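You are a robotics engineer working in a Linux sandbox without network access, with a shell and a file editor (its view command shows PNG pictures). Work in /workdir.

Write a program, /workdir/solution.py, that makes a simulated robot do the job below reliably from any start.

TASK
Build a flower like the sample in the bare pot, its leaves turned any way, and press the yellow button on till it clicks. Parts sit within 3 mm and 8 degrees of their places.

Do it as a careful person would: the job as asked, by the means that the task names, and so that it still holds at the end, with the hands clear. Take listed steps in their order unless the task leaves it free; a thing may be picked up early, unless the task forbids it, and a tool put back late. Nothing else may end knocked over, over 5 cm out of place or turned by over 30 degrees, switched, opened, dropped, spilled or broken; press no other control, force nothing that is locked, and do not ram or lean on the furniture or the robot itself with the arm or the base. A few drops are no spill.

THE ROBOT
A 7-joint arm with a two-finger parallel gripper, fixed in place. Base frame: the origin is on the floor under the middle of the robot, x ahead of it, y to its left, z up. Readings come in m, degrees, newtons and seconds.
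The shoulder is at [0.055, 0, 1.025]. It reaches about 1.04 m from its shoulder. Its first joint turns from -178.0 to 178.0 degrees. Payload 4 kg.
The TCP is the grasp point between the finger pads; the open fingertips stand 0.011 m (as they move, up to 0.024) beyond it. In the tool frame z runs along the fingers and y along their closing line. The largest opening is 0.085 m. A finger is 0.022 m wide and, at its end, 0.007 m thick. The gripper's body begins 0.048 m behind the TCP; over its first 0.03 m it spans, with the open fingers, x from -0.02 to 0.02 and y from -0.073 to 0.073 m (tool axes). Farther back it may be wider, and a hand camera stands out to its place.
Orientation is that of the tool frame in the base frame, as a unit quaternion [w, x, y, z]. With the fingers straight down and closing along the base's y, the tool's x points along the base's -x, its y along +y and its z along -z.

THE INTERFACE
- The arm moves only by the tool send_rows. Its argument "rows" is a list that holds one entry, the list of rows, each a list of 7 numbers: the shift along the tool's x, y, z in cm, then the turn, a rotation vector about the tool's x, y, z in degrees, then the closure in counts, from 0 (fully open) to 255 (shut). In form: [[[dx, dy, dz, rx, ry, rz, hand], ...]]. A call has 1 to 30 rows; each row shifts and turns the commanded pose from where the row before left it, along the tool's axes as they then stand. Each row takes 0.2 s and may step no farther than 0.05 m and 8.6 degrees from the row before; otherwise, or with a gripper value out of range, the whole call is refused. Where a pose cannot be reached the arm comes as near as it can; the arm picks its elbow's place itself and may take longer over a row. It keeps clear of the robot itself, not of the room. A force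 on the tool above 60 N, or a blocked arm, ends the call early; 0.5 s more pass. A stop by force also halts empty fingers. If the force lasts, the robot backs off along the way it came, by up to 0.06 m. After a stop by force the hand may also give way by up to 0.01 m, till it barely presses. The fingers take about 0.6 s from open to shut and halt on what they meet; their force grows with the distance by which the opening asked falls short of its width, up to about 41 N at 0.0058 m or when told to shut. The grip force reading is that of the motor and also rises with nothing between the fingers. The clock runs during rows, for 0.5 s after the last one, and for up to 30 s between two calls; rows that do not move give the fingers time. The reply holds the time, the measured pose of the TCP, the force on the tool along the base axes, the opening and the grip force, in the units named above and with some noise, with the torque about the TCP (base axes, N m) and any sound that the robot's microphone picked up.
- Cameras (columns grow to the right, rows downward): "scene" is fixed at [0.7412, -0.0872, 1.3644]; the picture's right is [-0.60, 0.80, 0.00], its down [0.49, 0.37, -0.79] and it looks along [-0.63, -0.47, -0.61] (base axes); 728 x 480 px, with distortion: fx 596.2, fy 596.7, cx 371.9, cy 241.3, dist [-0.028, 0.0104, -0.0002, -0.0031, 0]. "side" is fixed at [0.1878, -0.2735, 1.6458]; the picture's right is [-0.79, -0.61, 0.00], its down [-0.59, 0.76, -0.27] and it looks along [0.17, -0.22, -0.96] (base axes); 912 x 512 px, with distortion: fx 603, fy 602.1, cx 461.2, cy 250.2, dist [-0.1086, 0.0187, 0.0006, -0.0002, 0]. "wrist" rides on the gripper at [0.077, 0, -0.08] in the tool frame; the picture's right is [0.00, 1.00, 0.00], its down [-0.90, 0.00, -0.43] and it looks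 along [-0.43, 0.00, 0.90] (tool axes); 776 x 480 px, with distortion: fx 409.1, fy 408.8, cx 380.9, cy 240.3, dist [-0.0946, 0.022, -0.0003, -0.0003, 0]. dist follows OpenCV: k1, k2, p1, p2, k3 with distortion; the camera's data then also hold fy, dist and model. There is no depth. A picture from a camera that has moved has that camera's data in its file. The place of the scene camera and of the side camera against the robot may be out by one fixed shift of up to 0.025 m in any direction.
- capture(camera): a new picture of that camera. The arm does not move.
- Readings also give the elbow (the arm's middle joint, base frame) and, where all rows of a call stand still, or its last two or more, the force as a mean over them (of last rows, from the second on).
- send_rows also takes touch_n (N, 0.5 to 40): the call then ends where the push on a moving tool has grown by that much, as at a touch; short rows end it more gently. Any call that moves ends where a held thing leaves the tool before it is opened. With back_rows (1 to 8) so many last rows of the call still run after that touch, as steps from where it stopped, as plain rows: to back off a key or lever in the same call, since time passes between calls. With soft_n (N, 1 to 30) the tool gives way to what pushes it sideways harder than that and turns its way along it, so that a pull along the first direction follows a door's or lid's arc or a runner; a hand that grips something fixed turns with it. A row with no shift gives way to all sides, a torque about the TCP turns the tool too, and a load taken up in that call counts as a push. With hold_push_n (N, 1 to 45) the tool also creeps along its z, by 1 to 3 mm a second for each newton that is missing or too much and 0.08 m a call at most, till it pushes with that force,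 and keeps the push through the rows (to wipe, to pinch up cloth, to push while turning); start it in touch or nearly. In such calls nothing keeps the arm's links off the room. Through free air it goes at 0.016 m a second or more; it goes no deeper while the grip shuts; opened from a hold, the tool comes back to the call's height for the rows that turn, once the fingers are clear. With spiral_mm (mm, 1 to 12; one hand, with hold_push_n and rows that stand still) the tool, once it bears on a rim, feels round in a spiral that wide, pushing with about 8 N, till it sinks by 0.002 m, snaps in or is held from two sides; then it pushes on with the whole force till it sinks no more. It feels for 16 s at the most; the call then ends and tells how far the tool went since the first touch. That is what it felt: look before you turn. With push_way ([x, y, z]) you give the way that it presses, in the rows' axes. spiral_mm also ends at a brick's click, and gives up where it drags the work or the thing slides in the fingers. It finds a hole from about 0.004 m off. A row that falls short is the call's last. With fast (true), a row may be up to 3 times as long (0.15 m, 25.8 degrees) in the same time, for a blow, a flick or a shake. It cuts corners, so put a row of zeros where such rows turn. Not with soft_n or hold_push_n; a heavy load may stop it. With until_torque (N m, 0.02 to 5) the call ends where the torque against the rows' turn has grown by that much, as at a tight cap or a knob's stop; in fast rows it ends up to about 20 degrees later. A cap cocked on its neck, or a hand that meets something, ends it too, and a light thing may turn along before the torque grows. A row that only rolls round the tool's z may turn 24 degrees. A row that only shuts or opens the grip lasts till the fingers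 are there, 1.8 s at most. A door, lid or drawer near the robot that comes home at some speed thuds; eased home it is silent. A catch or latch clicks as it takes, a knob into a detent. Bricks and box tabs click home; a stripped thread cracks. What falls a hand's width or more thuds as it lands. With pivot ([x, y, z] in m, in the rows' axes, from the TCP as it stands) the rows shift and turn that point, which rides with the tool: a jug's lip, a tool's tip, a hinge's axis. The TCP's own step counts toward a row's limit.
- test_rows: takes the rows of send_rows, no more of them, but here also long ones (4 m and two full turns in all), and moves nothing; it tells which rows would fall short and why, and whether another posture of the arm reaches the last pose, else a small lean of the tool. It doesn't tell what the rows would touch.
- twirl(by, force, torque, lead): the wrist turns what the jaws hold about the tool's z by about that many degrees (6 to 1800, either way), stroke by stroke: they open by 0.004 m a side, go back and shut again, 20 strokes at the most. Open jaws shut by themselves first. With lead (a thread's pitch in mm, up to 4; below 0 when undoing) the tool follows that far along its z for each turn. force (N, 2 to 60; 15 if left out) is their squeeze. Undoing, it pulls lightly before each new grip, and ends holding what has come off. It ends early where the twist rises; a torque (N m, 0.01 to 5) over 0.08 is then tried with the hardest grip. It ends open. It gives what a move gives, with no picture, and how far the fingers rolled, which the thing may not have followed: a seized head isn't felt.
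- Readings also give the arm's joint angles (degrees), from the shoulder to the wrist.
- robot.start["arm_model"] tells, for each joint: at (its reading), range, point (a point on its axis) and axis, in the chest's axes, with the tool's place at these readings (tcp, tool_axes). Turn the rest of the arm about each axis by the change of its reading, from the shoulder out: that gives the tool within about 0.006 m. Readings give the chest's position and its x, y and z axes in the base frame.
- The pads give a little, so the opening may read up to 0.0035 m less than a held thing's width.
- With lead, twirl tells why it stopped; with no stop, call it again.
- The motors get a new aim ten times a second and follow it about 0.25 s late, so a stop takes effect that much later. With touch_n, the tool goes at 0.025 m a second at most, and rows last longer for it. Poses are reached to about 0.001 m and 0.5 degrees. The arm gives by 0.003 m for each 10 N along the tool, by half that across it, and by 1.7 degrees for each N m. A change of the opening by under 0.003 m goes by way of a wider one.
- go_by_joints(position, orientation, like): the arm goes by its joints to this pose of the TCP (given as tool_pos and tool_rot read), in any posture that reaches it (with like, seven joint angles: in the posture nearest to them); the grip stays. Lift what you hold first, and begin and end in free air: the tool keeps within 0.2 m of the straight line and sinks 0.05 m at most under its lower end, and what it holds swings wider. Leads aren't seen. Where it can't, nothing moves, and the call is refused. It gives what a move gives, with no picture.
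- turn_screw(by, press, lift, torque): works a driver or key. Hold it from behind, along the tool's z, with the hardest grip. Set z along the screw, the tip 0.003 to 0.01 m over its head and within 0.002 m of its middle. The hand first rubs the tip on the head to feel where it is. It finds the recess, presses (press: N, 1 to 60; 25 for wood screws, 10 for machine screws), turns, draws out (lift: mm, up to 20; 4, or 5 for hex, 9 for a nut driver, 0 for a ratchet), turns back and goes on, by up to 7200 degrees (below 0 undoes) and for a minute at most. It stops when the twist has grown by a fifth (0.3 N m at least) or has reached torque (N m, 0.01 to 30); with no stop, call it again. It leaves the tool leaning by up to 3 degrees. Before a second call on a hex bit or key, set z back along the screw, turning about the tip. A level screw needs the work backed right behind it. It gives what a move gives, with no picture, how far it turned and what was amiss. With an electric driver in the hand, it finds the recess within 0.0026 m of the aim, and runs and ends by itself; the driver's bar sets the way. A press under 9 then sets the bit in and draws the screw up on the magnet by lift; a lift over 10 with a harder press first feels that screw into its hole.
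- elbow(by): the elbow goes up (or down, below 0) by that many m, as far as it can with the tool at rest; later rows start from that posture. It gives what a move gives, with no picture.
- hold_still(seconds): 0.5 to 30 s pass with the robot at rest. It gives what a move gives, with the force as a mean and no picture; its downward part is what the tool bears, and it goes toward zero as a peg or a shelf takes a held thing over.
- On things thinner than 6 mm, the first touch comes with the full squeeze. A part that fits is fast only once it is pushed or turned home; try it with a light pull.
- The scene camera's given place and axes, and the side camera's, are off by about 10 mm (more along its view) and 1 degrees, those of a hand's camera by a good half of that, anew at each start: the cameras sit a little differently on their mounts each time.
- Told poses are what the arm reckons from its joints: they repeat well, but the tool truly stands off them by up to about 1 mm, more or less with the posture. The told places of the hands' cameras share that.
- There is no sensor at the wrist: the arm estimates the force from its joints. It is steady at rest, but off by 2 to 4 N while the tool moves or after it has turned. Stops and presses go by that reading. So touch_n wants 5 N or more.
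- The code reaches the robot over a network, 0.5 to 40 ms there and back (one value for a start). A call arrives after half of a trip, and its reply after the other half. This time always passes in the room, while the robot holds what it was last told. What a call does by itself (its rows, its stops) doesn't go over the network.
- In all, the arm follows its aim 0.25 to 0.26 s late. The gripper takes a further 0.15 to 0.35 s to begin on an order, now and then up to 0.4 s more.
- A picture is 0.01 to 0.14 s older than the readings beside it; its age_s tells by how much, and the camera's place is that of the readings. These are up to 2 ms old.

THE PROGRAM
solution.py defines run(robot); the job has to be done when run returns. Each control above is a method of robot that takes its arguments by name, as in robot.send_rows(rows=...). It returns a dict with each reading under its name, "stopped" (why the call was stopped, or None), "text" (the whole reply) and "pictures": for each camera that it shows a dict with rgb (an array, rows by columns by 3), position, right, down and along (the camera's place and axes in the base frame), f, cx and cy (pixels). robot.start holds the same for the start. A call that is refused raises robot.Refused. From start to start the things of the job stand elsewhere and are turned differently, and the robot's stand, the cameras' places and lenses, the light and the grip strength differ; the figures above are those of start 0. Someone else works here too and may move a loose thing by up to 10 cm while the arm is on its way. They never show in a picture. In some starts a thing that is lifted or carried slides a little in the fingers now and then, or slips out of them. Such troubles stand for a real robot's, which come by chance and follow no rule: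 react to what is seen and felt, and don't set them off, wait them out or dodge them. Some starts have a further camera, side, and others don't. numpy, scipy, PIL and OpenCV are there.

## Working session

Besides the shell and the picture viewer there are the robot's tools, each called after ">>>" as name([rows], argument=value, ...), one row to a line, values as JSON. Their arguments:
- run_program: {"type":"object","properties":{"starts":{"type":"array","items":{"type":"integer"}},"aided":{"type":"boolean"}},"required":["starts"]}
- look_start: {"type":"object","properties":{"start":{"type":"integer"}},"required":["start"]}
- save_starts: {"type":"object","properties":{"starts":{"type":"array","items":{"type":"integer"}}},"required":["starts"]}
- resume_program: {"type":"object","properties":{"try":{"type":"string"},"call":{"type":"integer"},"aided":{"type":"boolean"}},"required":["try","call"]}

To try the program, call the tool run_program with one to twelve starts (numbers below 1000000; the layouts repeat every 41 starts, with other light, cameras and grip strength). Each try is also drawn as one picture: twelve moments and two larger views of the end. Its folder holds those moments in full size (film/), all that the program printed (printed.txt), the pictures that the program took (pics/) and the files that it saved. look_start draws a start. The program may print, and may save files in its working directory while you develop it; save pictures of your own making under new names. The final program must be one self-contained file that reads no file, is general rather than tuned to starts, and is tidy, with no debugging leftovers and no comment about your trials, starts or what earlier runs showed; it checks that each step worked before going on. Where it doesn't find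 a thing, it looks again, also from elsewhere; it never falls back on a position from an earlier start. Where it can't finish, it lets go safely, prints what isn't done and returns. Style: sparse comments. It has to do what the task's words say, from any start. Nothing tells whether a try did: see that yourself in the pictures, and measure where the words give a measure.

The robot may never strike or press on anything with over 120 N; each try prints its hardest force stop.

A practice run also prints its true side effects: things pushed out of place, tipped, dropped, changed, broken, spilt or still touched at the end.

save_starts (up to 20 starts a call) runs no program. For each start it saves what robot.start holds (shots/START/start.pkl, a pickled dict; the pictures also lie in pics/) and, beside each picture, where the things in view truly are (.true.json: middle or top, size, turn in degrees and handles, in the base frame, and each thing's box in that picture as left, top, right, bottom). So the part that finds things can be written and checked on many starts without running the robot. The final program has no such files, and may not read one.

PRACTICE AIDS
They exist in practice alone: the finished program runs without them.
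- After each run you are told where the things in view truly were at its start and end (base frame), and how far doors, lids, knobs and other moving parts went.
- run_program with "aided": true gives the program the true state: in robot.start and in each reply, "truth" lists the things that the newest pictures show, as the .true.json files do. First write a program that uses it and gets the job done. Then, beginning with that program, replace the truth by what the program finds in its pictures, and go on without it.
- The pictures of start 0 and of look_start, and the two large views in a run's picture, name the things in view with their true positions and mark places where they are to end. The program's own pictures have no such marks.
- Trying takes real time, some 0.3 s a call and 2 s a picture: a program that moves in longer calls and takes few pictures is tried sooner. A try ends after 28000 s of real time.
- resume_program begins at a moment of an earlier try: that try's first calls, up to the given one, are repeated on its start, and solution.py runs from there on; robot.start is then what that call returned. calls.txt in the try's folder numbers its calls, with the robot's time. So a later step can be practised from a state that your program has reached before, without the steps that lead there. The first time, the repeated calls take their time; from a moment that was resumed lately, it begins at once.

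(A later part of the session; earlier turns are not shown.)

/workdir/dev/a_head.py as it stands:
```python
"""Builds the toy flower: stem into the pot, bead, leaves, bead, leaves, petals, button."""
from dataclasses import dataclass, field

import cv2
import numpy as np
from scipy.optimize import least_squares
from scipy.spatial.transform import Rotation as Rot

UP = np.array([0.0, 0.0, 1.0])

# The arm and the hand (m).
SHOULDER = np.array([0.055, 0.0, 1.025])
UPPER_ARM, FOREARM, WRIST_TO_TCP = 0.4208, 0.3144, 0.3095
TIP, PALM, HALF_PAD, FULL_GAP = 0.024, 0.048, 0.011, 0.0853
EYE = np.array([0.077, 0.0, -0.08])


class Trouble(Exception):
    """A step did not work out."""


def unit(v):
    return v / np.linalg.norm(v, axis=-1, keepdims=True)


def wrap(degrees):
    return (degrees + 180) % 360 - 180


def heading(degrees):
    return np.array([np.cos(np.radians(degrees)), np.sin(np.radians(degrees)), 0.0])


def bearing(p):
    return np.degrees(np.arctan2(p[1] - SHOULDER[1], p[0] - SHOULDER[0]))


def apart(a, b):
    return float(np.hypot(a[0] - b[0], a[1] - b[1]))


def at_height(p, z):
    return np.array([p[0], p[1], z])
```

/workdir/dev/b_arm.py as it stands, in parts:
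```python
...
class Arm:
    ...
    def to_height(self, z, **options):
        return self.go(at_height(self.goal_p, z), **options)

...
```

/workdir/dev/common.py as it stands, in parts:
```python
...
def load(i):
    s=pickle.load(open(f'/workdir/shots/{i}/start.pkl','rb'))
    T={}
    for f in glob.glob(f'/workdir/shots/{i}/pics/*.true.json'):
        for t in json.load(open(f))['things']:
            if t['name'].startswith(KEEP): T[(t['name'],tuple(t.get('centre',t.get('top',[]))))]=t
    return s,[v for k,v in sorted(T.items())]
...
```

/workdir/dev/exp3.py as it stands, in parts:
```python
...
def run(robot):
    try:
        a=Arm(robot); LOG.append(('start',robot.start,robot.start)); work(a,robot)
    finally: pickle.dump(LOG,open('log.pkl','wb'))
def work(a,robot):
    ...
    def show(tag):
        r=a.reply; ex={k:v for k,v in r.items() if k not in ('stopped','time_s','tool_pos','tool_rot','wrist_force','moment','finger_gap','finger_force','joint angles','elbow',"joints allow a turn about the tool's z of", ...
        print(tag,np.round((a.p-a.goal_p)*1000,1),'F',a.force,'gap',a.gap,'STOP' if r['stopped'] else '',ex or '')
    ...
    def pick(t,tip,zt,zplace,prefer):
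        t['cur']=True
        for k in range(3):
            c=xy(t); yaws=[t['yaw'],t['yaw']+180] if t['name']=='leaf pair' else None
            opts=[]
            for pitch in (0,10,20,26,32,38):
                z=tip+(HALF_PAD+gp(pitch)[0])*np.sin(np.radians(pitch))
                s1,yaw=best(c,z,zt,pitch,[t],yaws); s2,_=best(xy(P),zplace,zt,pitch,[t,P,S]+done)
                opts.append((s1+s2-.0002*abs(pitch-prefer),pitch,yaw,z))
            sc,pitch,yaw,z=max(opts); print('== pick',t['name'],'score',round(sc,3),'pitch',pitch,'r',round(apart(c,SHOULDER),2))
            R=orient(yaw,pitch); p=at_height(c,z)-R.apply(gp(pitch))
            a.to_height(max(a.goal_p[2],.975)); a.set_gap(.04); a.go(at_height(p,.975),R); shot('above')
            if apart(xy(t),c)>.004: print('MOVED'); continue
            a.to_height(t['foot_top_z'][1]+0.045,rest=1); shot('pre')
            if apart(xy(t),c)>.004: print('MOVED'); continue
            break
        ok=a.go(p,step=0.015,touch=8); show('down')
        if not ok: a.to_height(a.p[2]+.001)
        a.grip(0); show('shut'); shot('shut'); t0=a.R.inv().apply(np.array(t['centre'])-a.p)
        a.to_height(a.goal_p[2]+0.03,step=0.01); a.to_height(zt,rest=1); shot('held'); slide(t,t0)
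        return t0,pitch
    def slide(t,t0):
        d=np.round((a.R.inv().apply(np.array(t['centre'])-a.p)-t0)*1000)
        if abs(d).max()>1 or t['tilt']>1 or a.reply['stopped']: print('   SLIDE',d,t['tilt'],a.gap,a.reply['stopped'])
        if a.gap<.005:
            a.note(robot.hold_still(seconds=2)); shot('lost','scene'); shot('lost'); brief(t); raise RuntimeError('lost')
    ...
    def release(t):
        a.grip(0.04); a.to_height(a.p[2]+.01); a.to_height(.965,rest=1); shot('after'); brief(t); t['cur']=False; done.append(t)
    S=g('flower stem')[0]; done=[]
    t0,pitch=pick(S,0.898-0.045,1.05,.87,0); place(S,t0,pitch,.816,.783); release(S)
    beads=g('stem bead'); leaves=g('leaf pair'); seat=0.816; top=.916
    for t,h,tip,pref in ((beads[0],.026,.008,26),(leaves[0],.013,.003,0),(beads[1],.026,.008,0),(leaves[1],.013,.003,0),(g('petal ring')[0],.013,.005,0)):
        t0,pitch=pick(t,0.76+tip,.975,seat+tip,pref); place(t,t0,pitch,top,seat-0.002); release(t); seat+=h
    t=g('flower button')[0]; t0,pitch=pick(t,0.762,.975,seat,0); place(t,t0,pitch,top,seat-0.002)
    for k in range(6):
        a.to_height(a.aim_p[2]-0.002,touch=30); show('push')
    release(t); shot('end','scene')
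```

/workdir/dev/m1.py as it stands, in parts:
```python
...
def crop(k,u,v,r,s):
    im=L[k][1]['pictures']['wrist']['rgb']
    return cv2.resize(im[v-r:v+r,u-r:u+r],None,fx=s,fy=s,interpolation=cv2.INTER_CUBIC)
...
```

```bash
cd /workdir; head -32 runs/*_start8/printed.txt | cut -c1-135
```

```text
elbow [0.1961, -0.0969, 1.4111] [0.1729, -0.055, 1.427] [-22.5, 18.0, -47.7, 85.2, 13.3, 82.6, 154.5]
True True True 0 0 0 0 0 0 
== pick flower stem score 0.038 pitch 10 r 0.57
down [-0.1  0.2 -0.4] F [ 2.5 -0.6 -1.4] gap 0.0405  
shut [-0.1  0.2 -0.3] F [ 2.83  0.63 -1.55] gap 0.0101  
ins want 0.7830 [0.7 0.2 2.6] F [-1.5  0.6  3.7] gap 0.0101  
     true flower stem [0.658, 0.034, 0.851] 0 [0.786, 0.916]
== pick stem bead score 0.038 pitch 26 r 0.71
down [-0.2 -0.   0. ] F [-0.2 -0.3 -0.4] gap 0.0395  
shut [-0.2 -0.   0. ] F [-0.62  0.54 -0.69] gap 0.022  
ins want 0.8140 [0.1 0.2 1.7] F [0.6 0.1 3. ] gap 0.022  
     true stem bead [0.658, 0.034, 0.829] 0 [0.816, 0.842]
== pick leaf pair score 0.037 pitch 10 r 0.49
down [-0.3  0.1 -0.3] F [0.8 0.8 0.6] gap 0.0401  
shut [-0.3 -0.  -0.4] F [0.86 1.27 0.94] gap 0.0207  
ins want 0.8434 [ 0.5 -0.4  0.6] F [ 0.2 -0.5  2.8] gap 0.0207  
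     true leaf pair [0.659, 0.034, 0.848] 0 [0.842, 0.855]
== pick stem bead score 0.036 pitch 20 r 0.7
down [ 0.2 -0.4 -0.1] F [-1.8 -1.7  0.1] gap 0.0405  
shut [ 0.2 -0.4 -0.2] F [-1.81 -2.   -0.64] gap 0.0213  
ins want 0.8530 [1.1 0.1 1.6] F [-2.  -0.5  2.6] gap 0.0213  
     true stem bead [0.659, 0.035, 0.868] 0 [0.855, 0.881]
== pick leaf pair score 0.037 pitch 0 r 0.53
down [-0.8 -0.4 -0.1] F [-0.2 -0.1  1.3] gap 0.0405  
shut [-0.3 -0.3  0.3] F [0.06 0.33 0.6 ] gap 0.0207  
ins want 0.8790 [0.8 0.7 2.1] F [-0.8 -2.   2.6] gap 0.0207  
     true leaf pair [0.659, 0.035, 0.887] 0 [0.881, 0.894]
== pick petal ring score 0.032 pitch 32 r 0.82
down [ 0.3  0.5 -0.1] F [-0.1  2.3 -1.2] gap 0.0405  
shut [0.4 0.5 0.6] F [-0.26  1.95  0.08] gap 0.0268  
ins want 0.8920 [ 0.3 -0.1  2.4] F [-0.4  0.1  5.5] gap 0.0268  
     true petal ring [0.658, 0.034, 0.9] 0 [0.894, 0.907]
```

```bash
cd /workdir; python3 - <<'E'
s=open('dev/exp3.py').read()
s=s.replace("LOG=[]\n","""LOG=[]
import builtins
_f=open('dbg.txt','w')
def print(*a,**k):
    builtins.print(*a,**k,file=_f,flush=True)
    if any(w in str(a[0]) for w in ('SLIDE','MOVED')): builtins.print(*a)
""",1)
s=s.replace("    finally: pickle","    except Exception as e: builtins.print('ERR',repr(e)[:100])\n    finally: pickle")
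s=s.replace("print('   SLIDE',d,","print('   SLIDE',t['name'],d,").replace("print('MOVED')","print('MOVED',t['name'])").replace("range(6):\n        a.to_height(a.aim_p","range(1):\n        a.to_height(a.aim_p")
open('dev/exp3.py','w').write(s)
E
cat dev/a_head.py dev/b_arm.py dev/exp3.py > solution.py
```

```text
(no output)
```

>>> run_program(starts=[3,9,5,17,19,10], aided=true)

```text
start 3: the program ran to its end; ended at 32 s after 19 calls; force stops 0; side effects: none; picture: runs/012_start3/film.png
truly, at the start (base frame, m): flower pot middle [0.76, 0.077, 0.788], turned -142.0 degrees; flower stem middle [0.649, 0.143, 0.833], turned -51.0 degrees; stem bead middle [0.665, 0.013, 0.773], turned 119.0 degrees; leaf pair middle [0.46, 0.13, 0.766], turned 42.0 degrees; stem bead middle [0.567, 0.007, 0.773], turned 85.0 degrees; leaf pair middle [0.56, 0.08, 0.766], turned 41.0 degrees; petal ring middle [0.753, -0.106, 0.766], turned 42.0 degrees; flower button middle [0.565, 0.238, 0.769], turned -15.0 degrees; drying block middle [0.649, 0.143, 0.774], turned -51.0 degrees; sample flower middle [0.893, -0.036, 0.843], turned -38.0 degrees
truly, at the end (base frame, m): flower pot middle [0.76, 0.077, 0.788], turned -142.0 degrees; flower stem middle [0.649, 0.143, 0.833], turned -51.0 degrees; stem bead middle [0.665, 0.013, 0.773], turned 119.0 degrees; leaf pair middle [0.46, 0.13, 0.766], turned 42.0 degrees; stem bead middle [0.567, 0.007, 0.773], turned 85.0 degrees; leaf pair middle [0.56, 0.08, 0.766], turned 41.0 degrees; petal ring middle [0.753, -0.106, 0.766], turned 42.0 degrees; flower button middle [0.565, 0.238, 0.769], turned -15.0 degrees; drying block middle [0.649, 0.143, 0.774], turned -51.0 degrees; flat paintbrush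 middle [0.795, 0.235, 0.772], turned 45.0 degrees; sample flower middle [0.893, -0.036, 0.843], turned -38.0 degrees; clay heart middle [0.785, 0.338, 0.774], turned -135.0 degrees; clay flower middle [0.897, 0.305, 0.789], turned -135.0 degrees; silver bottle flip lid middle [0.955, 0.347, 0.872], turned to -0.0 degrees (shut 0.0, open 150.0); paint cap middle [0.955, 0.347, 0.861], turned -135.0 degrees; silver paint bottle middle [0.955, 0.347, 0.819], turned -135.0 degrees
truly, parts that move: silver bottle flip lid turns from 0 (shut) to 150 (open) degrees: -0 at the start, -0 to -0 on the way, -0 at the end
ERR IndexError('tuple index out of range')

start 9: the program ran to its end; ended at 27 s after 19 calls; force stops 0; side effects: none; picture: runs/012_start9/film.png
truly, at the start (base frame, m): flower pot middle [0.44, -0.317, 0.788], turned 69.0 degrees; flower stem middle [0.482, -0.174, 0.833], turned -101.0 degrees; stem bead middle [0.327, -0.112, 0.773], turned -20.0 degrees; leaf pair middle [0.316, -0.226, 0.766], turned 17.0 degrees; stem bead middle [0.318, -0.385, 0.773], turned 127.0 degrees; leaf pair middle [0.463, -0.041, 0.766], turned 135.0 degrees; petal ring middle [0.384, -0.48, 0.766], turned 169.0 degrees; flower button middle [0.291, -0.464, 0.769], turned -100.0 degrees; drying block middle [0.482, -0.174, 0.774], turned -101.0 degrees; sample flower middle [0.506, -0.478, 0.843], turned -81.0 degrees; flat paintbrush middle [0.628, -0.247, 0.772], turned 0.0 degrees
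truly, at the end (base frame, m): flower pot middle [0.44, -0.317, 0.788], turned 69.0 degrees; flower stem middle [0.482, -0.174, 0.833], turned -101.0 degrees; stem bead middle [0.327, -0.112, 0.773], turned -20.0 degrees; leaf pair middle [0.316, -0.226, 0.766], turned 17.0 degrees; stem bead middle [0.318, -0.385, 0.773], turned 127.0 degrees; leaf pair middle [0.463, -0.041, 0.766], turned 135.0 degrees; petal ring middle [0.384, -0.48, 0.766], turned 169.0 degrees; flower button middle [0.291, -0.464, 0.769], turned -100.0 degrees; drying block middle [0.482, -0.174, 0.774], turned -101.0 degrees; flat paintbrush middle [0.628, -0.247, 0.772], turned 0.0 degrees; sample flower middle [0.506, -0.478, 0.843], turned -81.0 degrees; clay heart middle [0.694, -0.166, 0.774], turned 180.0 degrees; clay flower middle [0.749, -0.269, 0.789], turned 180.0 degrees; silver bottle flip lid middle [0.821, -0.28, 0.872], turned to -0.0 degrees (shut 0.0, open 150.0); paint cap middle [0.821, -0.281, 0.861], turned 180.0 degrees; water pot middle [0.693, -0.016, 0.8], turned 180.0 degrees
truly, parts that move: silver bottle flip lid turns from 0 (shut) to 150 (open) degrees: -0 at the start, -0 to -0 on the way, -0 at the end
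ERR IndexError('tuple index out of range')

start 5: the program ran to its end; ended at 26 s after 19 calls; force stops 0; side effects: none; picture: runs/012_start5/film.png
truly, at the start (base frame, m): flower pot middle [0.386, -0.325, 0.788], turned 57.0 degrees; flower stem middle [0.445, -0.149, 0.833], turned -95.0 degrees; stem bead middle [0.277, -0.366, 0.773], turned -42.0 degrees; leaf pair middle [0.263, -0.288, 0.766], turned -92.0 degrees; stem bead middle [0.358, -0.495, 0.773], turned -54.0 degrees; leaf pair middle [0.253, -0.445, 0.766], turned -100.0 degrees; petal ring middle [0.262, -0.608, 0.766], turned 3.0 degrees; flower button middle [0.27, -0.531, 0.769], turned -161.0 degrees; drying block middle [0.445, -0.149, 0.774], turned -95.0 degrees; water pot middle [0.643, -0.016, 0.8], turned 180.0 degrees; clay heart middle [0.644, -0.166, 0.774], turned 180.0 degrees; flat paintbrush middle [0.578, -0.247, 0.772], turned 0.0 degrees; grape middle [0.717, 0.066, 0.807], turned 180.0 degrees; grape middle [0.704, 0.083, 0.799], turned 180.0 degrees; grape middle [0.732, 0.072, 0.818], turned 180.0 degrees; grape middle [0.725, 0.092, 0.822], turned 180.0 degrees
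truly, at the end (base frame, m): flower pot middle [0.386, -0.325, 0.788], turned 57.0 degrees; flower stem middle [0.445, -0.149, 0.833], turned -95.0 degrees; stem bead middle [0.277, -0.366, 0.773], turned -42.0 degrees; leaf pair middle [0.263, -0.288, 0.766], turned -92.0 degrees; stem bead middle [0.358, -0.495, 0.773], turned -54.0 degrees; leaf pair middle [0.253, -0.445, 0.766], turned -100.0 degrees; petal ring middle [0.262, -0.608, 0.766], turned 3.0 degrees; flower button middle [0.27, -0.531, 0.769], turned -161.0 degrees; drying block middle [0.445, -0.149, 0.774], turned -95.0 degrees; sample flower middle [0.458, -0.47, 0.843], turned -93.0 degrees; flat paintbrush middle [0.578, -0.247, 0.772], turned 0.0 degrees; clay heart middle [0.644, -0.166, 0.774], turned 180.0 degrees; clay flower middle [0.699, -0.269, 0.789], turned 180.0 degrees; silver bottle flip lid middle [0.771, -0.28, 0.872], turned to -0.0 degrees (shut 0.0, open 150.0); paint cap middle [0.771, -0.281, 0.861], turned 180.0 degrees; silver paint bottle middle [0.771, -0.281, 0.819], turned 180.0 degrees
truly, parts that move: silver bottle flip lid turns from 0 (shut) to 150 (open) degrees: -0 at the start, -0 to -0 on the way, -0 at the end
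ERR IndexError('tuple index out of range')

start 17: the program ran to its end; ended at 27 s after 19 calls; force stops 0; side effects: none; picture: runs/012_start17/film.png
truly, at the start (base frame, m): flower pot middle [0.469, -0.377, 0.788], turned 9.0 degrees; flower stem middle [0.456, -0.208, 0.833], turned -98.0 degrees; stem bead middle [0.265, -0.202, 0.773], turned -96.0 degrees; leaf pair middle [0.334, -0.174, 0.766], turned -111.0 degrees; stem bead middle [0.301, -0.312, 0.773], turned -150.0 degrees; leaf pair middle [0.299, -0.073, 0.766], turned -15.0 degrees; petal ring middle [0.324, -0.582, 0.766], turned 102.0 degrees; flower button middle [0.408, -0.284, 0.769], turned 100.0 degrees; sample flower middle [0.325, -0.444, 0.843], turned -93.0 degrees
truly, at the end (base frame, m): flower pot middle [0.469, -0.377, 0.788], turned 9.0 degrees; flower stem middle [0.456, -0.208, 0.833], turned -98.0 degrees; stem bead middle [0.265, -0.202, 0.773], turned -96.0 degrees; leaf pair middle [0.334, -0.174, 0.766], turned -111.0 degrees; stem bead middle [0.301, -0.312, 0.773], turned -150.0 degrees; leaf pair middle [0.299, -0.073, 0.766], turned -15.0 degrees; petal ring middle [0.324, -0.582, 0.766], turned 102.0 degrees; flower button middle [0.408, -0.284, 0.769], turned 100.0 degrees; flat paintbrush middle [0.578, -0.297, 0.772], turned 0.0 degrees; drying block middle [0.456, -0.208, 0.774], turned -98.0 degrees; sample flower middle [0.325, -0.444, 0.843], turned -93.0 degrees; clay heart middle [0.644, -0.216, 0.774], turned 180.0 degrees; clay flower middle [0.699, -0.319, 0.789], turned 180.0 degrees; silver bottle flip lid middle [0.77, -0.33, 0.872], turned to -0.0 degrees (shut 0.0, open 150.0); paint cap middle [0.771, -0.331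, 0.861], turned 180.0 degrees; silver paint bottle middle [0.771, -0.331, 0.819], turned 180.0 degrees
truly, parts that move: silver bottle flip lid turns from 0 (shut) to 150 (open) degrees: -0 at the start, -0 to -0 on the way, -0 at the end; right table drawer slides from 0 (shut) to 330 (open) mm: 0 at the start, 0 to 0 on the way, 0 at the end
ERR IndexError('tuple index out of range')

start 19: the program ran to its end; ended at 27 s after 19 calls; force stops 0; side effects: none; picture: runs/012_start19/film.png
truly, at the start (base frame, m): flower pot middle [0.454, -0.431, 0.788], turned -107.0 degrees; flower stem middle [0.499, -0.322, 0.833], turned -93.0 degrees; stem bead middle [0.4, -0.297, 0.773], turned 97.0 degrees; leaf pair middle [0.321, -0.272, 0.766], turned -134.0 degrees; stem bead middle [0.293, -0.64, 0.773], turned 102.0 degrees; leaf pair middle [0.378, -0.587, 0.766], turned 52.0 degrees; petal ring middle [0.465, -0.724, 0.766], turned -8.0 degrees; flower button middle [0.318, -0.482, 0.769], turned 114.0 degrees
truly, at the end (base frame, m): flower pot middle [0.454, -0.431, 0.788], turned -107.0 degrees; flower stem middle [0.499, -0.322, 0.833], turned -93.0 degrees; stem bead middle [0.4, -0.297, 0.773], turned 97.0 degrees; leaf pair middle [0.321, -0.272, 0.766], turned -134.0 degrees; stem bead middle [0.293, -0.64, 0.773], turned 102.0 degrees; leaf pair middle [0.378, -0.587, 0.766], turned 52.0 degrees; petal ring middle [0.465, -0.724, 0.766], turned -8.0 degrees; flower button middle [0.318, -0.482, 0.769], turned 114.0 degrees; drying block middle [0.5, -0.322, 0.774], turned -93.0 degrees; flat paintbrush middle [0.629, -0.397, 0.772], turned 0.0 degrees; sample flower middle [0.502, -0.608, 0.843], turned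 -99.0 degrees; clay heart middle [0.694, -0.316, 0.774], turned 180.0 degrees; clay flower middle [0.749, -0.419, 0.789], turned -180.0 degrees; silver bottle flip lid middle [0.821, -0.43, 0.872], turned to -0.0 degrees (shut 0.0, open 150.0); paint cap middle [0.821, -0.43, 0.861], turned 180.0 degrees; water pot middle [0.693, -0.166, 0.8], turned -180.0 degrees
truly, parts that move: right table drawer slides from 0 (shut) to 330 (open) mm: 0 at the start, 0 to 0 on the way, 0 at the end; silver bottle flip lid turns from 0 (shut) to 150 (open) degrees: -0 at the start, -0 to -0 on the way, -0 at the end
ERR IndexError('tuple index out of range')

start 10: the program ran to its end; ended at 26 s after 19 calls; force stops 0; side effects: none; picture: runs/012_start10/film.png
truly, at the start (base frame, m): flower pot middle [0.316, -0.276, 0.788], turned 179.0 degrees; flower stem middle [0.418, -0.327, 0.833], turned -82.0 degrees; stem bead middle [0.492, -0.346, 0.773], turned 5.0 degrees; leaf pair middle [0.327, -0.495, 0.766], turned -102.0 degrees; stem bead middle [0.317, -0.616, 0.773], turned 110.0 degrees; leaf pair middle [0.402, -0.219, 0.766], turned 86.0 degrees; petal ring middle [0.342, -0.738, 0.766], turned 163.0 degrees; flower button middle [0.417, -0.48, 0.769], turned -84.0 degrees
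truly, at the end (base frame, m): flower pot middle [0.316, -0.276, 0.788], turned 179.0 degrees; flower stem middle [0.418, -0.327, 0.833], turned -82.0 degrees; stem bead middle [0.492, -0.346, 0.773], turned 5.0 degrees; leaf pair middle [0.327, -0.495, 0.766], turned -102.0 degrees; stem bead middle [0.317, -0.616, 0.773], turned 110.0 degrees; leaf pair middle [0.402, -0.219, 0.766], turned 86.0 degrees; petal ring middle [0.342, -0.738, 0.766], turned 163.0 degrees; flower button middle [0.417, -0.48, 0.769], turned -84.0 degrees; drying block middle [0.418, -0.327, 0.774], turned -82.0 degrees; flat paintbrush middle [0.628, -0.397, 0.772], turned 0.0 degrees; water pot middle [0.693, -0.166, 0.8], turned 180.0 degrees; clay heart middle [0.694, -0.316, 0.774], turned 180.0 degrees
ERR IndexError('tuple index out of range')
```

```bash
cd /workdir; du -sh runs; df -h . | tail -1
```

```text
585M	runs
/dev/vda        252G  2.2G   79G   3% /
```

```bash
cd /workdir; sed -i 's/if any(w in str(a\[0\])/if a and any(w in str(a[0])/' dev/exp3.py; cat dev/a_head.py dev/b_arm.py dev/exp3.py > solution.py
```

```text
(no output)
```

>>> run_program(starts=[3,9,46,58,60,51], aided=true)

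```text
start 3: the program ran to its end; ended at 179 s after 175 calls; force stops 0; side effects: none; picture: runs/013_start3/film.png
truly, at the start (base frame, m): flower pot middle [0.76, 0.077, 0.788], turned -142.0 degrees; flower stem middle [0.649, 0.143, 0.833], turned -51.0 degrees; stem bead middle [0.665, 0.013, 0.773], turned 119.0 degrees; leaf pair middle [0.46, 0.13, 0.766], turned 42.0 degrees; stem bead middle [0.567, 0.007, 0.773], turned 85.0 degrees; leaf pair middle [0.56, 0.08, 0.766], turned 41.0 degrees; petal ring middle [0.753, -0.106, 0.766], turned 42.0 degrees; flower button middle [0.565, 0.238, 0.769], turned -15.0 degrees; drying block middle [0.649, 0.143, 0.774], turned -51.0 degrees; sample flower middle [0.893, -0.036, 0.843], turned -38.0 degrees
truly, at the end (base frame, m): flower pot middle [0.76, 0.077, 0.788], turned -142.0 degrees; flower stem middle [0.76, 0.077, 0.851], turned -59.0 degrees; stem bead middle [0.76, 0.077, 0.829], turned 94.0 degrees; leaf pair middle [0.761, 0.077, 0.848], turned 6.0 degrees; stem bead middle [0.76, 0.077, 0.868], turned 150.0 degrees; leaf pair middle [0.761, 0.076, 0.887], turned 6.0 degrees; petal ring middle [0.761, 0.077, 0.9], turned 57.0 degrees; flower button middle [0.76, 0.077, 0.917], turned -64.0 degrees; drying block middle [0.649, 0.143, 0.774], turned -51.0 degrees; sample flower middle [0.893, -0.036, 0.843], turned -38.0 degrees; flat paintbrush middle [0.795, 0.235, 0.772], turned 45.0 degrees; clay heart middle [0.785, 0.338, 0.774], turned -135.0 degrees; clay flower middle [0.897, 0.305, 0.789], turned -135.0 degrees; silver bottle flip lid middle [0.955, 0.347, 0.872], turned to -0.0 degrees (shut 0.0, open 150.0); paint cap middle [0.955, 0.347, 0.861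], turned -135.0 degrees; silver paint bottle middle [0.955, 0.347, 0.819], turned -135.0 degrees
truly, parts that move: silver bottle flip lid turns from 0 (shut) to 150 (open) degrees: -0 at the start, -0 to -0 on the way, -0 at the end

start 9: the program ran to its end; ended at 177 s after 180 calls; force stops 0; side effects: none; picture: runs/013_start9/film.png
truly, at the start (base frame, m): flower pot middle [0.44, -0.317, 0.788], turned 69.0 degrees; flower stem middle [0.482, -0.174, 0.833], turned -101.0 degrees; stem bead middle [0.327, -0.112, 0.773], turned -20.0 degrees; leaf pair middle [0.316, -0.226, 0.766], turned 17.0 degrees; stem bead middle [0.318, -0.385, 0.773], turned 127.0 degrees; leaf pair middle [0.463, -0.041, 0.766], turned 135.0 degrees; petal ring middle [0.384, -0.48, 0.766], turned 169.0 degrees; flower button middle [0.291, -0.464, 0.769], turned -100.0 degrees; drying block middle [0.482, -0.174, 0.774], turned -101.0 degrees; sample flower middle [0.506, -0.478, 0.843], turned -81.0 degrees; flat paintbrush middle [0.628, -0.247, 0.772], turned 0.0 degrees
truly, at the end (base frame, m): flower pot middle [0.44, -0.317, 0.788], turned 69.0 degrees; flower stem middle [0.44, -0.317, 0.851], turned -116.0 degrees; stem bead middle [0.44, -0.317, 0.829], turned -12.0 degrees; leaf pair middle [0.441, -0.317, 0.848], turned -40.0 degrees; stem bead middle [0.441, -0.317, 0.868], turned 140.0 degrees; leaf pair middle [0.441, -0.317, 0.887], turned 140.0 degrees; petal ring middle [0.441, -0.317, 0.9], turned -55.0 degrees; flower button middle [0.44, -0.317, 0.917], turned -77.0 degrees; sample flower middle [0.506, -0.478, 0.843], turned -81.0 degrees; drying block middle [0.482, -0.174, 0.774], turned -101.0 degrees;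 flat paintbrush middle [0.628, -0.247, 0.772], turned 0.0 degrees; clay heart middle [0.694, -0.166, 0.774], turned 180.0 degrees; clay flower middle [0.749, -0.269, 0.789], turned 180.0 degrees; silver bottle flip lid middle [0.821, -0.28, 0.872], turned to -0.0 degrees (shut 0.0, open 150.0); paint cap middle [0.821, -0.281, 0.861], turned 180.0 degrees; silver paint bottle middle [0.821, -0.281, 0.819], turned 180.0 degrees
truly, parts that move: silver bottle flip lid turns from 0 (shut) to 150 (open) degrees: -0 at the start, -0 to -0 on the way, -0 at the end
MOVED stem bead

start 46: the program ran to its end; ended at 151 s after 143 calls; force stops 0; side effects: none; picture: runs/013_start46/film.png
truly, at the start (base frame, m): flower pot middle [0.386, -0.325, 0.788], turned 57.0 degrees; flower stem middle [0.445, -0.149, 0.833], turned -95.0 degrees; stem bead middle [0.277, -0.366, 0.773], turned -42.0 degrees; leaf pair middle [0.263, -0.288, 0.766], turned -92.0 degrees; stem bead middle [0.358, -0.494, 0.773], turned -54.0 degrees; leaf pair middle [0.253, -0.445, 0.766], turned -100.0 degrees; petal ring middle [0.262, -0.608, 0.766], turned 3.0 degrees; flower button middle [0.271, -0.531, 0.769], turned -161.0 degrees; sample flower middle [0.458, -0.47, 0.843], turned -93.0 degrees; drying block middle [0.445, -0.149, 0.774], turned -95.0 degrees; flat paintbrush middle [0.579, -0.247, 0.772], turned 0.0 degrees
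truly, at the end (base frame, m): flower pot middle [0.386, -0.325, 0.788], turned 57.0 degrees; flower stem middle [0.386, -0.325, 0.851], turned -119.0 degrees; stem bead middle [0.386, -0.325, 0.829], turned 21.0 degrees; leaf pair middle [0.386, -0.325, 0.848], turned -44.0 degrees; stem bead middle [0.386, -0.325, 0.868], turned -81.0 degrees; leaf pair middle [0.386, -0.326, 0.887], turned -44.0 degrees; petal ring middle [0.291, -0.661, 0.766], turned -44.0 degrees; flower button middle [0.271, -0.531, 0.769], turned -161.0 degrees; fine paintbrush middle [0.33, -0.783, 0.764], turned -89.0 degrees; red paint dish middle [0.45, -0.68, 0.773], turned 180.0 degrees; sample flower middle [0.458, -0.47, 0.843], turned -93.0 degrees; wide paintbrush middle [0.37, -0.783, 0.764], turned -89.0 degrees; blue paint dish middle [0.45, -0.765, 0.773], turned 180.0 degrees; yellow paint dish middle [0.45, -0.85, 0.773], turned 180.0 degrees; blank canvas middle [0.63, -0.61, 0.768], turned -92.0 degrees
truly, parts that move: silver bottle flip lid turns from 0 (shut) to 150 (open) degrees: -0 at the start, -0 to -0 on the way, -0 at the end
   SLIDE leaf pair [ 0.  0. -3.] 0 0.0207 None
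   SLIDE leaf pair [ 0.  0. -3.] 0 0.0207 None
   SLIDE petal ring [ 29.  -9. 183.] 15 0.0 stopped in row 5: the held thing left the tool; the commanded pose is now the measured one
ERR RuntimeError('lost')

start 58: the program ran to its end; ended at 173 s after 175 calls; force stops 0; side effects: none; picture: runs/013_start58/film.png
truly, at the start (base frame, m): flower pot middle [0.469, -0.377, 0.788], turned 9.0 degrees; flower stem middle [0.456, -0.208, 0.833], turned -98.0 degrees; stem bead middle [0.265, -0.202, 0.773], turned -96.0 degrees; leaf pair middle [0.334, -0.174, 0.766], turned -111.0 degrees; stem bead middle [0.301, -0.312, 0.773], turned -150.0 degrees; leaf pair middle [0.299, -0.073, 0.766], turned -15.0 degrees; petal ring middle [0.324, -0.582, 0.766], turned 102.0 degrees; flower button middle [0.408, -0.284, 0.769], turned 100.0 degrees; sample flower middle [0.325, -0.444, 0.843], turned -93.0 degrees; drying block middle [0.456, -0.208, 0.774], turned -98.0 degrees; flat paintbrush middle [0.578, -0.297, 0.772], turned 0.0 degrees; clay heart middle [0.644, -0.216, 0.774], turned 180.0 degrees
truly, at the end (base frame, m): flower pot middle [0.469, -0.377, 0.788], turned 9.0 degrees; flower stem middle [0.469, -0.377, 0.851], turned -114.0 degrees; stem bead middle [0.469, -0.377, 0.829], turned -162.0 degrees; leaf pair middle [0.47, -0.377, 0.848], turned -42.0 degrees; stem bead middle [0.469, -0.378, 0.868], turned -49.0 degrees; leaf pair middle [0.469, -0.377, 0.887], turned -57.0 degrees; petal ring middle [0.469, -0.377, 0.9], turned 125.0 degrees; flower button middle [0.469, -0.377, 0.917], turned 166.0 degrees; sample flower middle [0.325, -0.444, 0.843], turned -93.0 degrees; flat paintbrush middle [0.578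, -0.297, 0.772], turned 0.0 degrees; drying block middle [0.456, -0.208, 0.774], turned -98.0 degrees; clay heart middle [0.644, -0.216, 0.774], turned 180.0 degrees; clay flower middle [0.699, -0.319, 0.789], turned 180.0 degrees; silver bottle flip lid middle [0.77, -0.33, 0.872], turned to -0.0 degrees (shut 0.0, open 150.0); paint cap middle [0.771, -0.331, 0.861], turned 180.0 degrees; silver paint bottle middle [0.771, -0.331, 0.819], turned 180.0 degrees
truly, parts that move: silver bottle flip lid turns from 0 (shut) to 150 (open) degrees: -0 at the start, -0 to -0 on the way, -0 at the end

start 60: the program ran to its end; ended at 178 s after 175 calls; force stops 0; side effects: none; picture: runs/013_start60/film.png
truly, at the start (base frame, m): flower pot middle [0.454, -0.431, 0.788], turned -107.0 degrees; flower stem middle [0.499, -0.322, 0.833], turned -94.0 degrees; stem bead middle [0.4, -0.297, 0.773], turned 97.0 degrees; leaf pair middle [0.321, -0.272, 0.766], turned -134.0 degrees; stem bead middle [0.292, -0.64, 0.773], turned 102.0 degrees; leaf pair middle [0.378, -0.588, 0.766], turned 52.0 degrees; petal ring middle [0.465, -0.725, 0.766], turned -8.0 degrees; flower button middle [0.318, -0.482, 0.769], turned 114.0 degrees; drying block middle [0.499, -0.322, 0.774], turned -94.0 degrees; sample flower middle [0.502, -0.609, 0.843], turned -99.0 degrees; flat paintbrush middle [0.628, -0.397, 0.772], turned 0.0 degrees
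truly, at the end (base frame, m): flower pot middle [0.454, -0.431, 0.788], turned -107.0 degrees; flower stem middle [0.454, -0.431, 0.851], turned -104.0 degrees; stem bead middle [0.454, -0.431, 0.829], turned 57.0 degrees; leaf pair middle [0.454, -0.432, 0.848], turned -47.0 degrees; stem bead middle [0.455, -0.431, 0.868], turned 124.0 degrees; leaf pair middle [0.454, -0.431, 0.887], turned 133.0 degrees; petal ring middle [0.454, -0.431, 0.9], turned -68.0 degrees; flower button middle [0.454, -0.431, 0.917], turned 128.0 degrees; drying block middle [0.499, -0.322, 0.774], turned -94.0 degrees; sample flower middle [0.502, -0.609, 0.843], turned -99.0 degrees; flat paintbrush middle [0.628, -0.397, 0.772], turned 0.0 degrees; clay heart middle [0.694, -0.316, 0.774], turned 180.0 degrees; clay flower middle [0.749, -0.419, 0.789], turned 180.0 degrees; silver bottle flip lid middle [0.82, -0.43, 0.872], turned to -0.0 degrees (shut 0.0, open 150.0); paint cap middle [0.821, -0.431, 0.861], turned 180.0 degrees; water pot middle [0.693, -0.166, 0.8], turned 180.0 degrees
truly, parts that move: silver bottle flip lid turns from 0 (shut) to 150 (open) degrees: -0 at the start, -0 to -0 on the way, -0 at the end
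   SLIDE petal ring [ 0. -0. -0.] 2 0.0276 None

start 51: the program ran to its end; ended at 131 s after 125 calls; force stops 0; side effects: none; picture: runs/013_start51/film.png
truly, at the start (base frame, m): flower pot middle [0.316, -0.276, 0.788], turned 179.0 degrees; flower stem middle [0.418, -0.327, 0.833], turned -82.0 degrees; stem bead middle [0.492, -0.346, 0.773], turned 5.0 degrees; leaf pair middle [0.327, -0.495, 0.766], turned -102.0 degrees; stem bead middle [0.317, -0.616, 0.773], turned 110.0 degrees; leaf pair middle [0.402, -0.219, 0.766], turned 86.0 degrees; petal ring middle [0.342, -0.738, 0.766], turned 163.0 degrees; flower button middle [0.417, -0.48, 0.769], turned -84.0 degrees; drying block middle [0.418, -0.327, 0.774], turned -82.0 degrees; flat paintbrush middle [0.628, -0.397, 0.772], turned 0.0 degrees; clay heart middle [0.694, -0.316, 0.774], turned 180.0 degrees; sample flower middle [0.476, -0.656, 0.843], turned -113.0 degrees; water pot middle [0.693, -0.166, 0.8], turned 180.0 degrees
truly, at the end (base frame, m): flower pot middle [0.316, -0.276, 0.788], turned 179.0 degrees; flower stem middle [0.315, -0.275, 0.851], turned -79.0 degrees; stem bead middle [0.315, -0.275, 0.829], turned -8.0 degrees; leaf pair middle [0.315, -0.274, 0.848], turned -14.0 degrees; stem bead middle [0.314, -0.275, 0.868], turned 155.0 degrees; leaf pair middle [0.345, -0.179, 0.766], turned 117.0 degrees; petal ring middle [0.342, -0.738, 0.766], turned 163.0 degrees; flower button middle [0.417, -0.48, 0.769], turned -84.0 degrees; drying block middle [0.418, -0.327, 0.774], turned -82.0 degrees; flat paintbrush middle [0.628, -0.397, 0.772], turned 0.0 degrees; water pot middle [0.693, -0.166, 0.8], turned 180.0 degrees; clay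 heart middle [0.694, -0.316, 0.774], turned 180.0 degrees
truly, parts that move: silver bottle flip lid turns from 0 (shut) to 150 (open) degrees: -0 at the start, -0 to -0 on the way, -0 at the end
   SLIDE leaf pair [-4. -0.  2.] 2 0.0206 None
   SLIDE leaf pair [-92. -64. 164.] 0 0.0 stopped in row 1: the held thing left the tool; the commanded pose is now the measured one
ERR RuntimeError('lost')
```

```bash
cd /workdir; grep -c snap runs/013*/dbg.txt; grep -h -e pick runs/013*/dbg.txt | awk '{print $3,$4,$6,$8,$10}' | awk '$3<0.03' 
```

```text
runs/013_start3/dbg.txt:1
runs/013_start46/dbg.txt:0
runs/013_start51/dbg.txt:0
runs/013_start58/dbg.txt:1
runs/013_start60/dbg.txt:1
runs/013_start9/dbg.txt:1
stem bead 0.028 32 0.58
leaf pair 0.026 32 0.41
leaf pair -8.98 0 0.25
leaf pair 0.023 0 0.67
petal ring 0.01 38 0.83
```

```bash
cd /workdir; cat > dev/show.py <<'E'
import sys,pickle,cv2,numpy as np
# show.py run out cols scale crop(x0,y0,x1,y1) tags...
run,out,cols,scale=sys.argv[1],sys.argv[2],int(sys.argv[3]),float(sys.argv[4]); x0,y0,x1,y1=map(int,sys.argv[5].split(','))
g=[]
for rr in run.split(','):
  L=pickle.load(open(f'runs/{rr}/log.pkl','rb'))
  for k,e in enumerate(L):
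    if e[0] in sys.argv[6:] or str(k) in sys.argv[6:]:
        im=list(e[1]['pictures'].values())[0]['rgb'][y0:y1,x0:x1,::-1].copy(); im=cv2.copyMakeBorder(im,0,y1-y0-im.shape[0],0,x1-x0-im.shape[1],0)
        im=cv2.resize(im,None,fx=scale,fy=scale,interpolation=cv2.INTER_AREA if scale<1 else cv2.INTER_CUBIC); cv2.putText(im,f'{k} {e[0]}',(2,12),0,.45,(255,255,255),1); g.append(im)
while len(g)%cols: g.append(np.zeros_like(g[0]))
cv2.imwrite(out,np.vstack([np.hstack(g[r:r+cols]) for r in range(0,len(g),cols)]))
E
python3 dev/show.py 013_start3,013_start58,013_start60 view/a.png 7 0.85 230,60,540,480 beside
```

```text
(no output)
```

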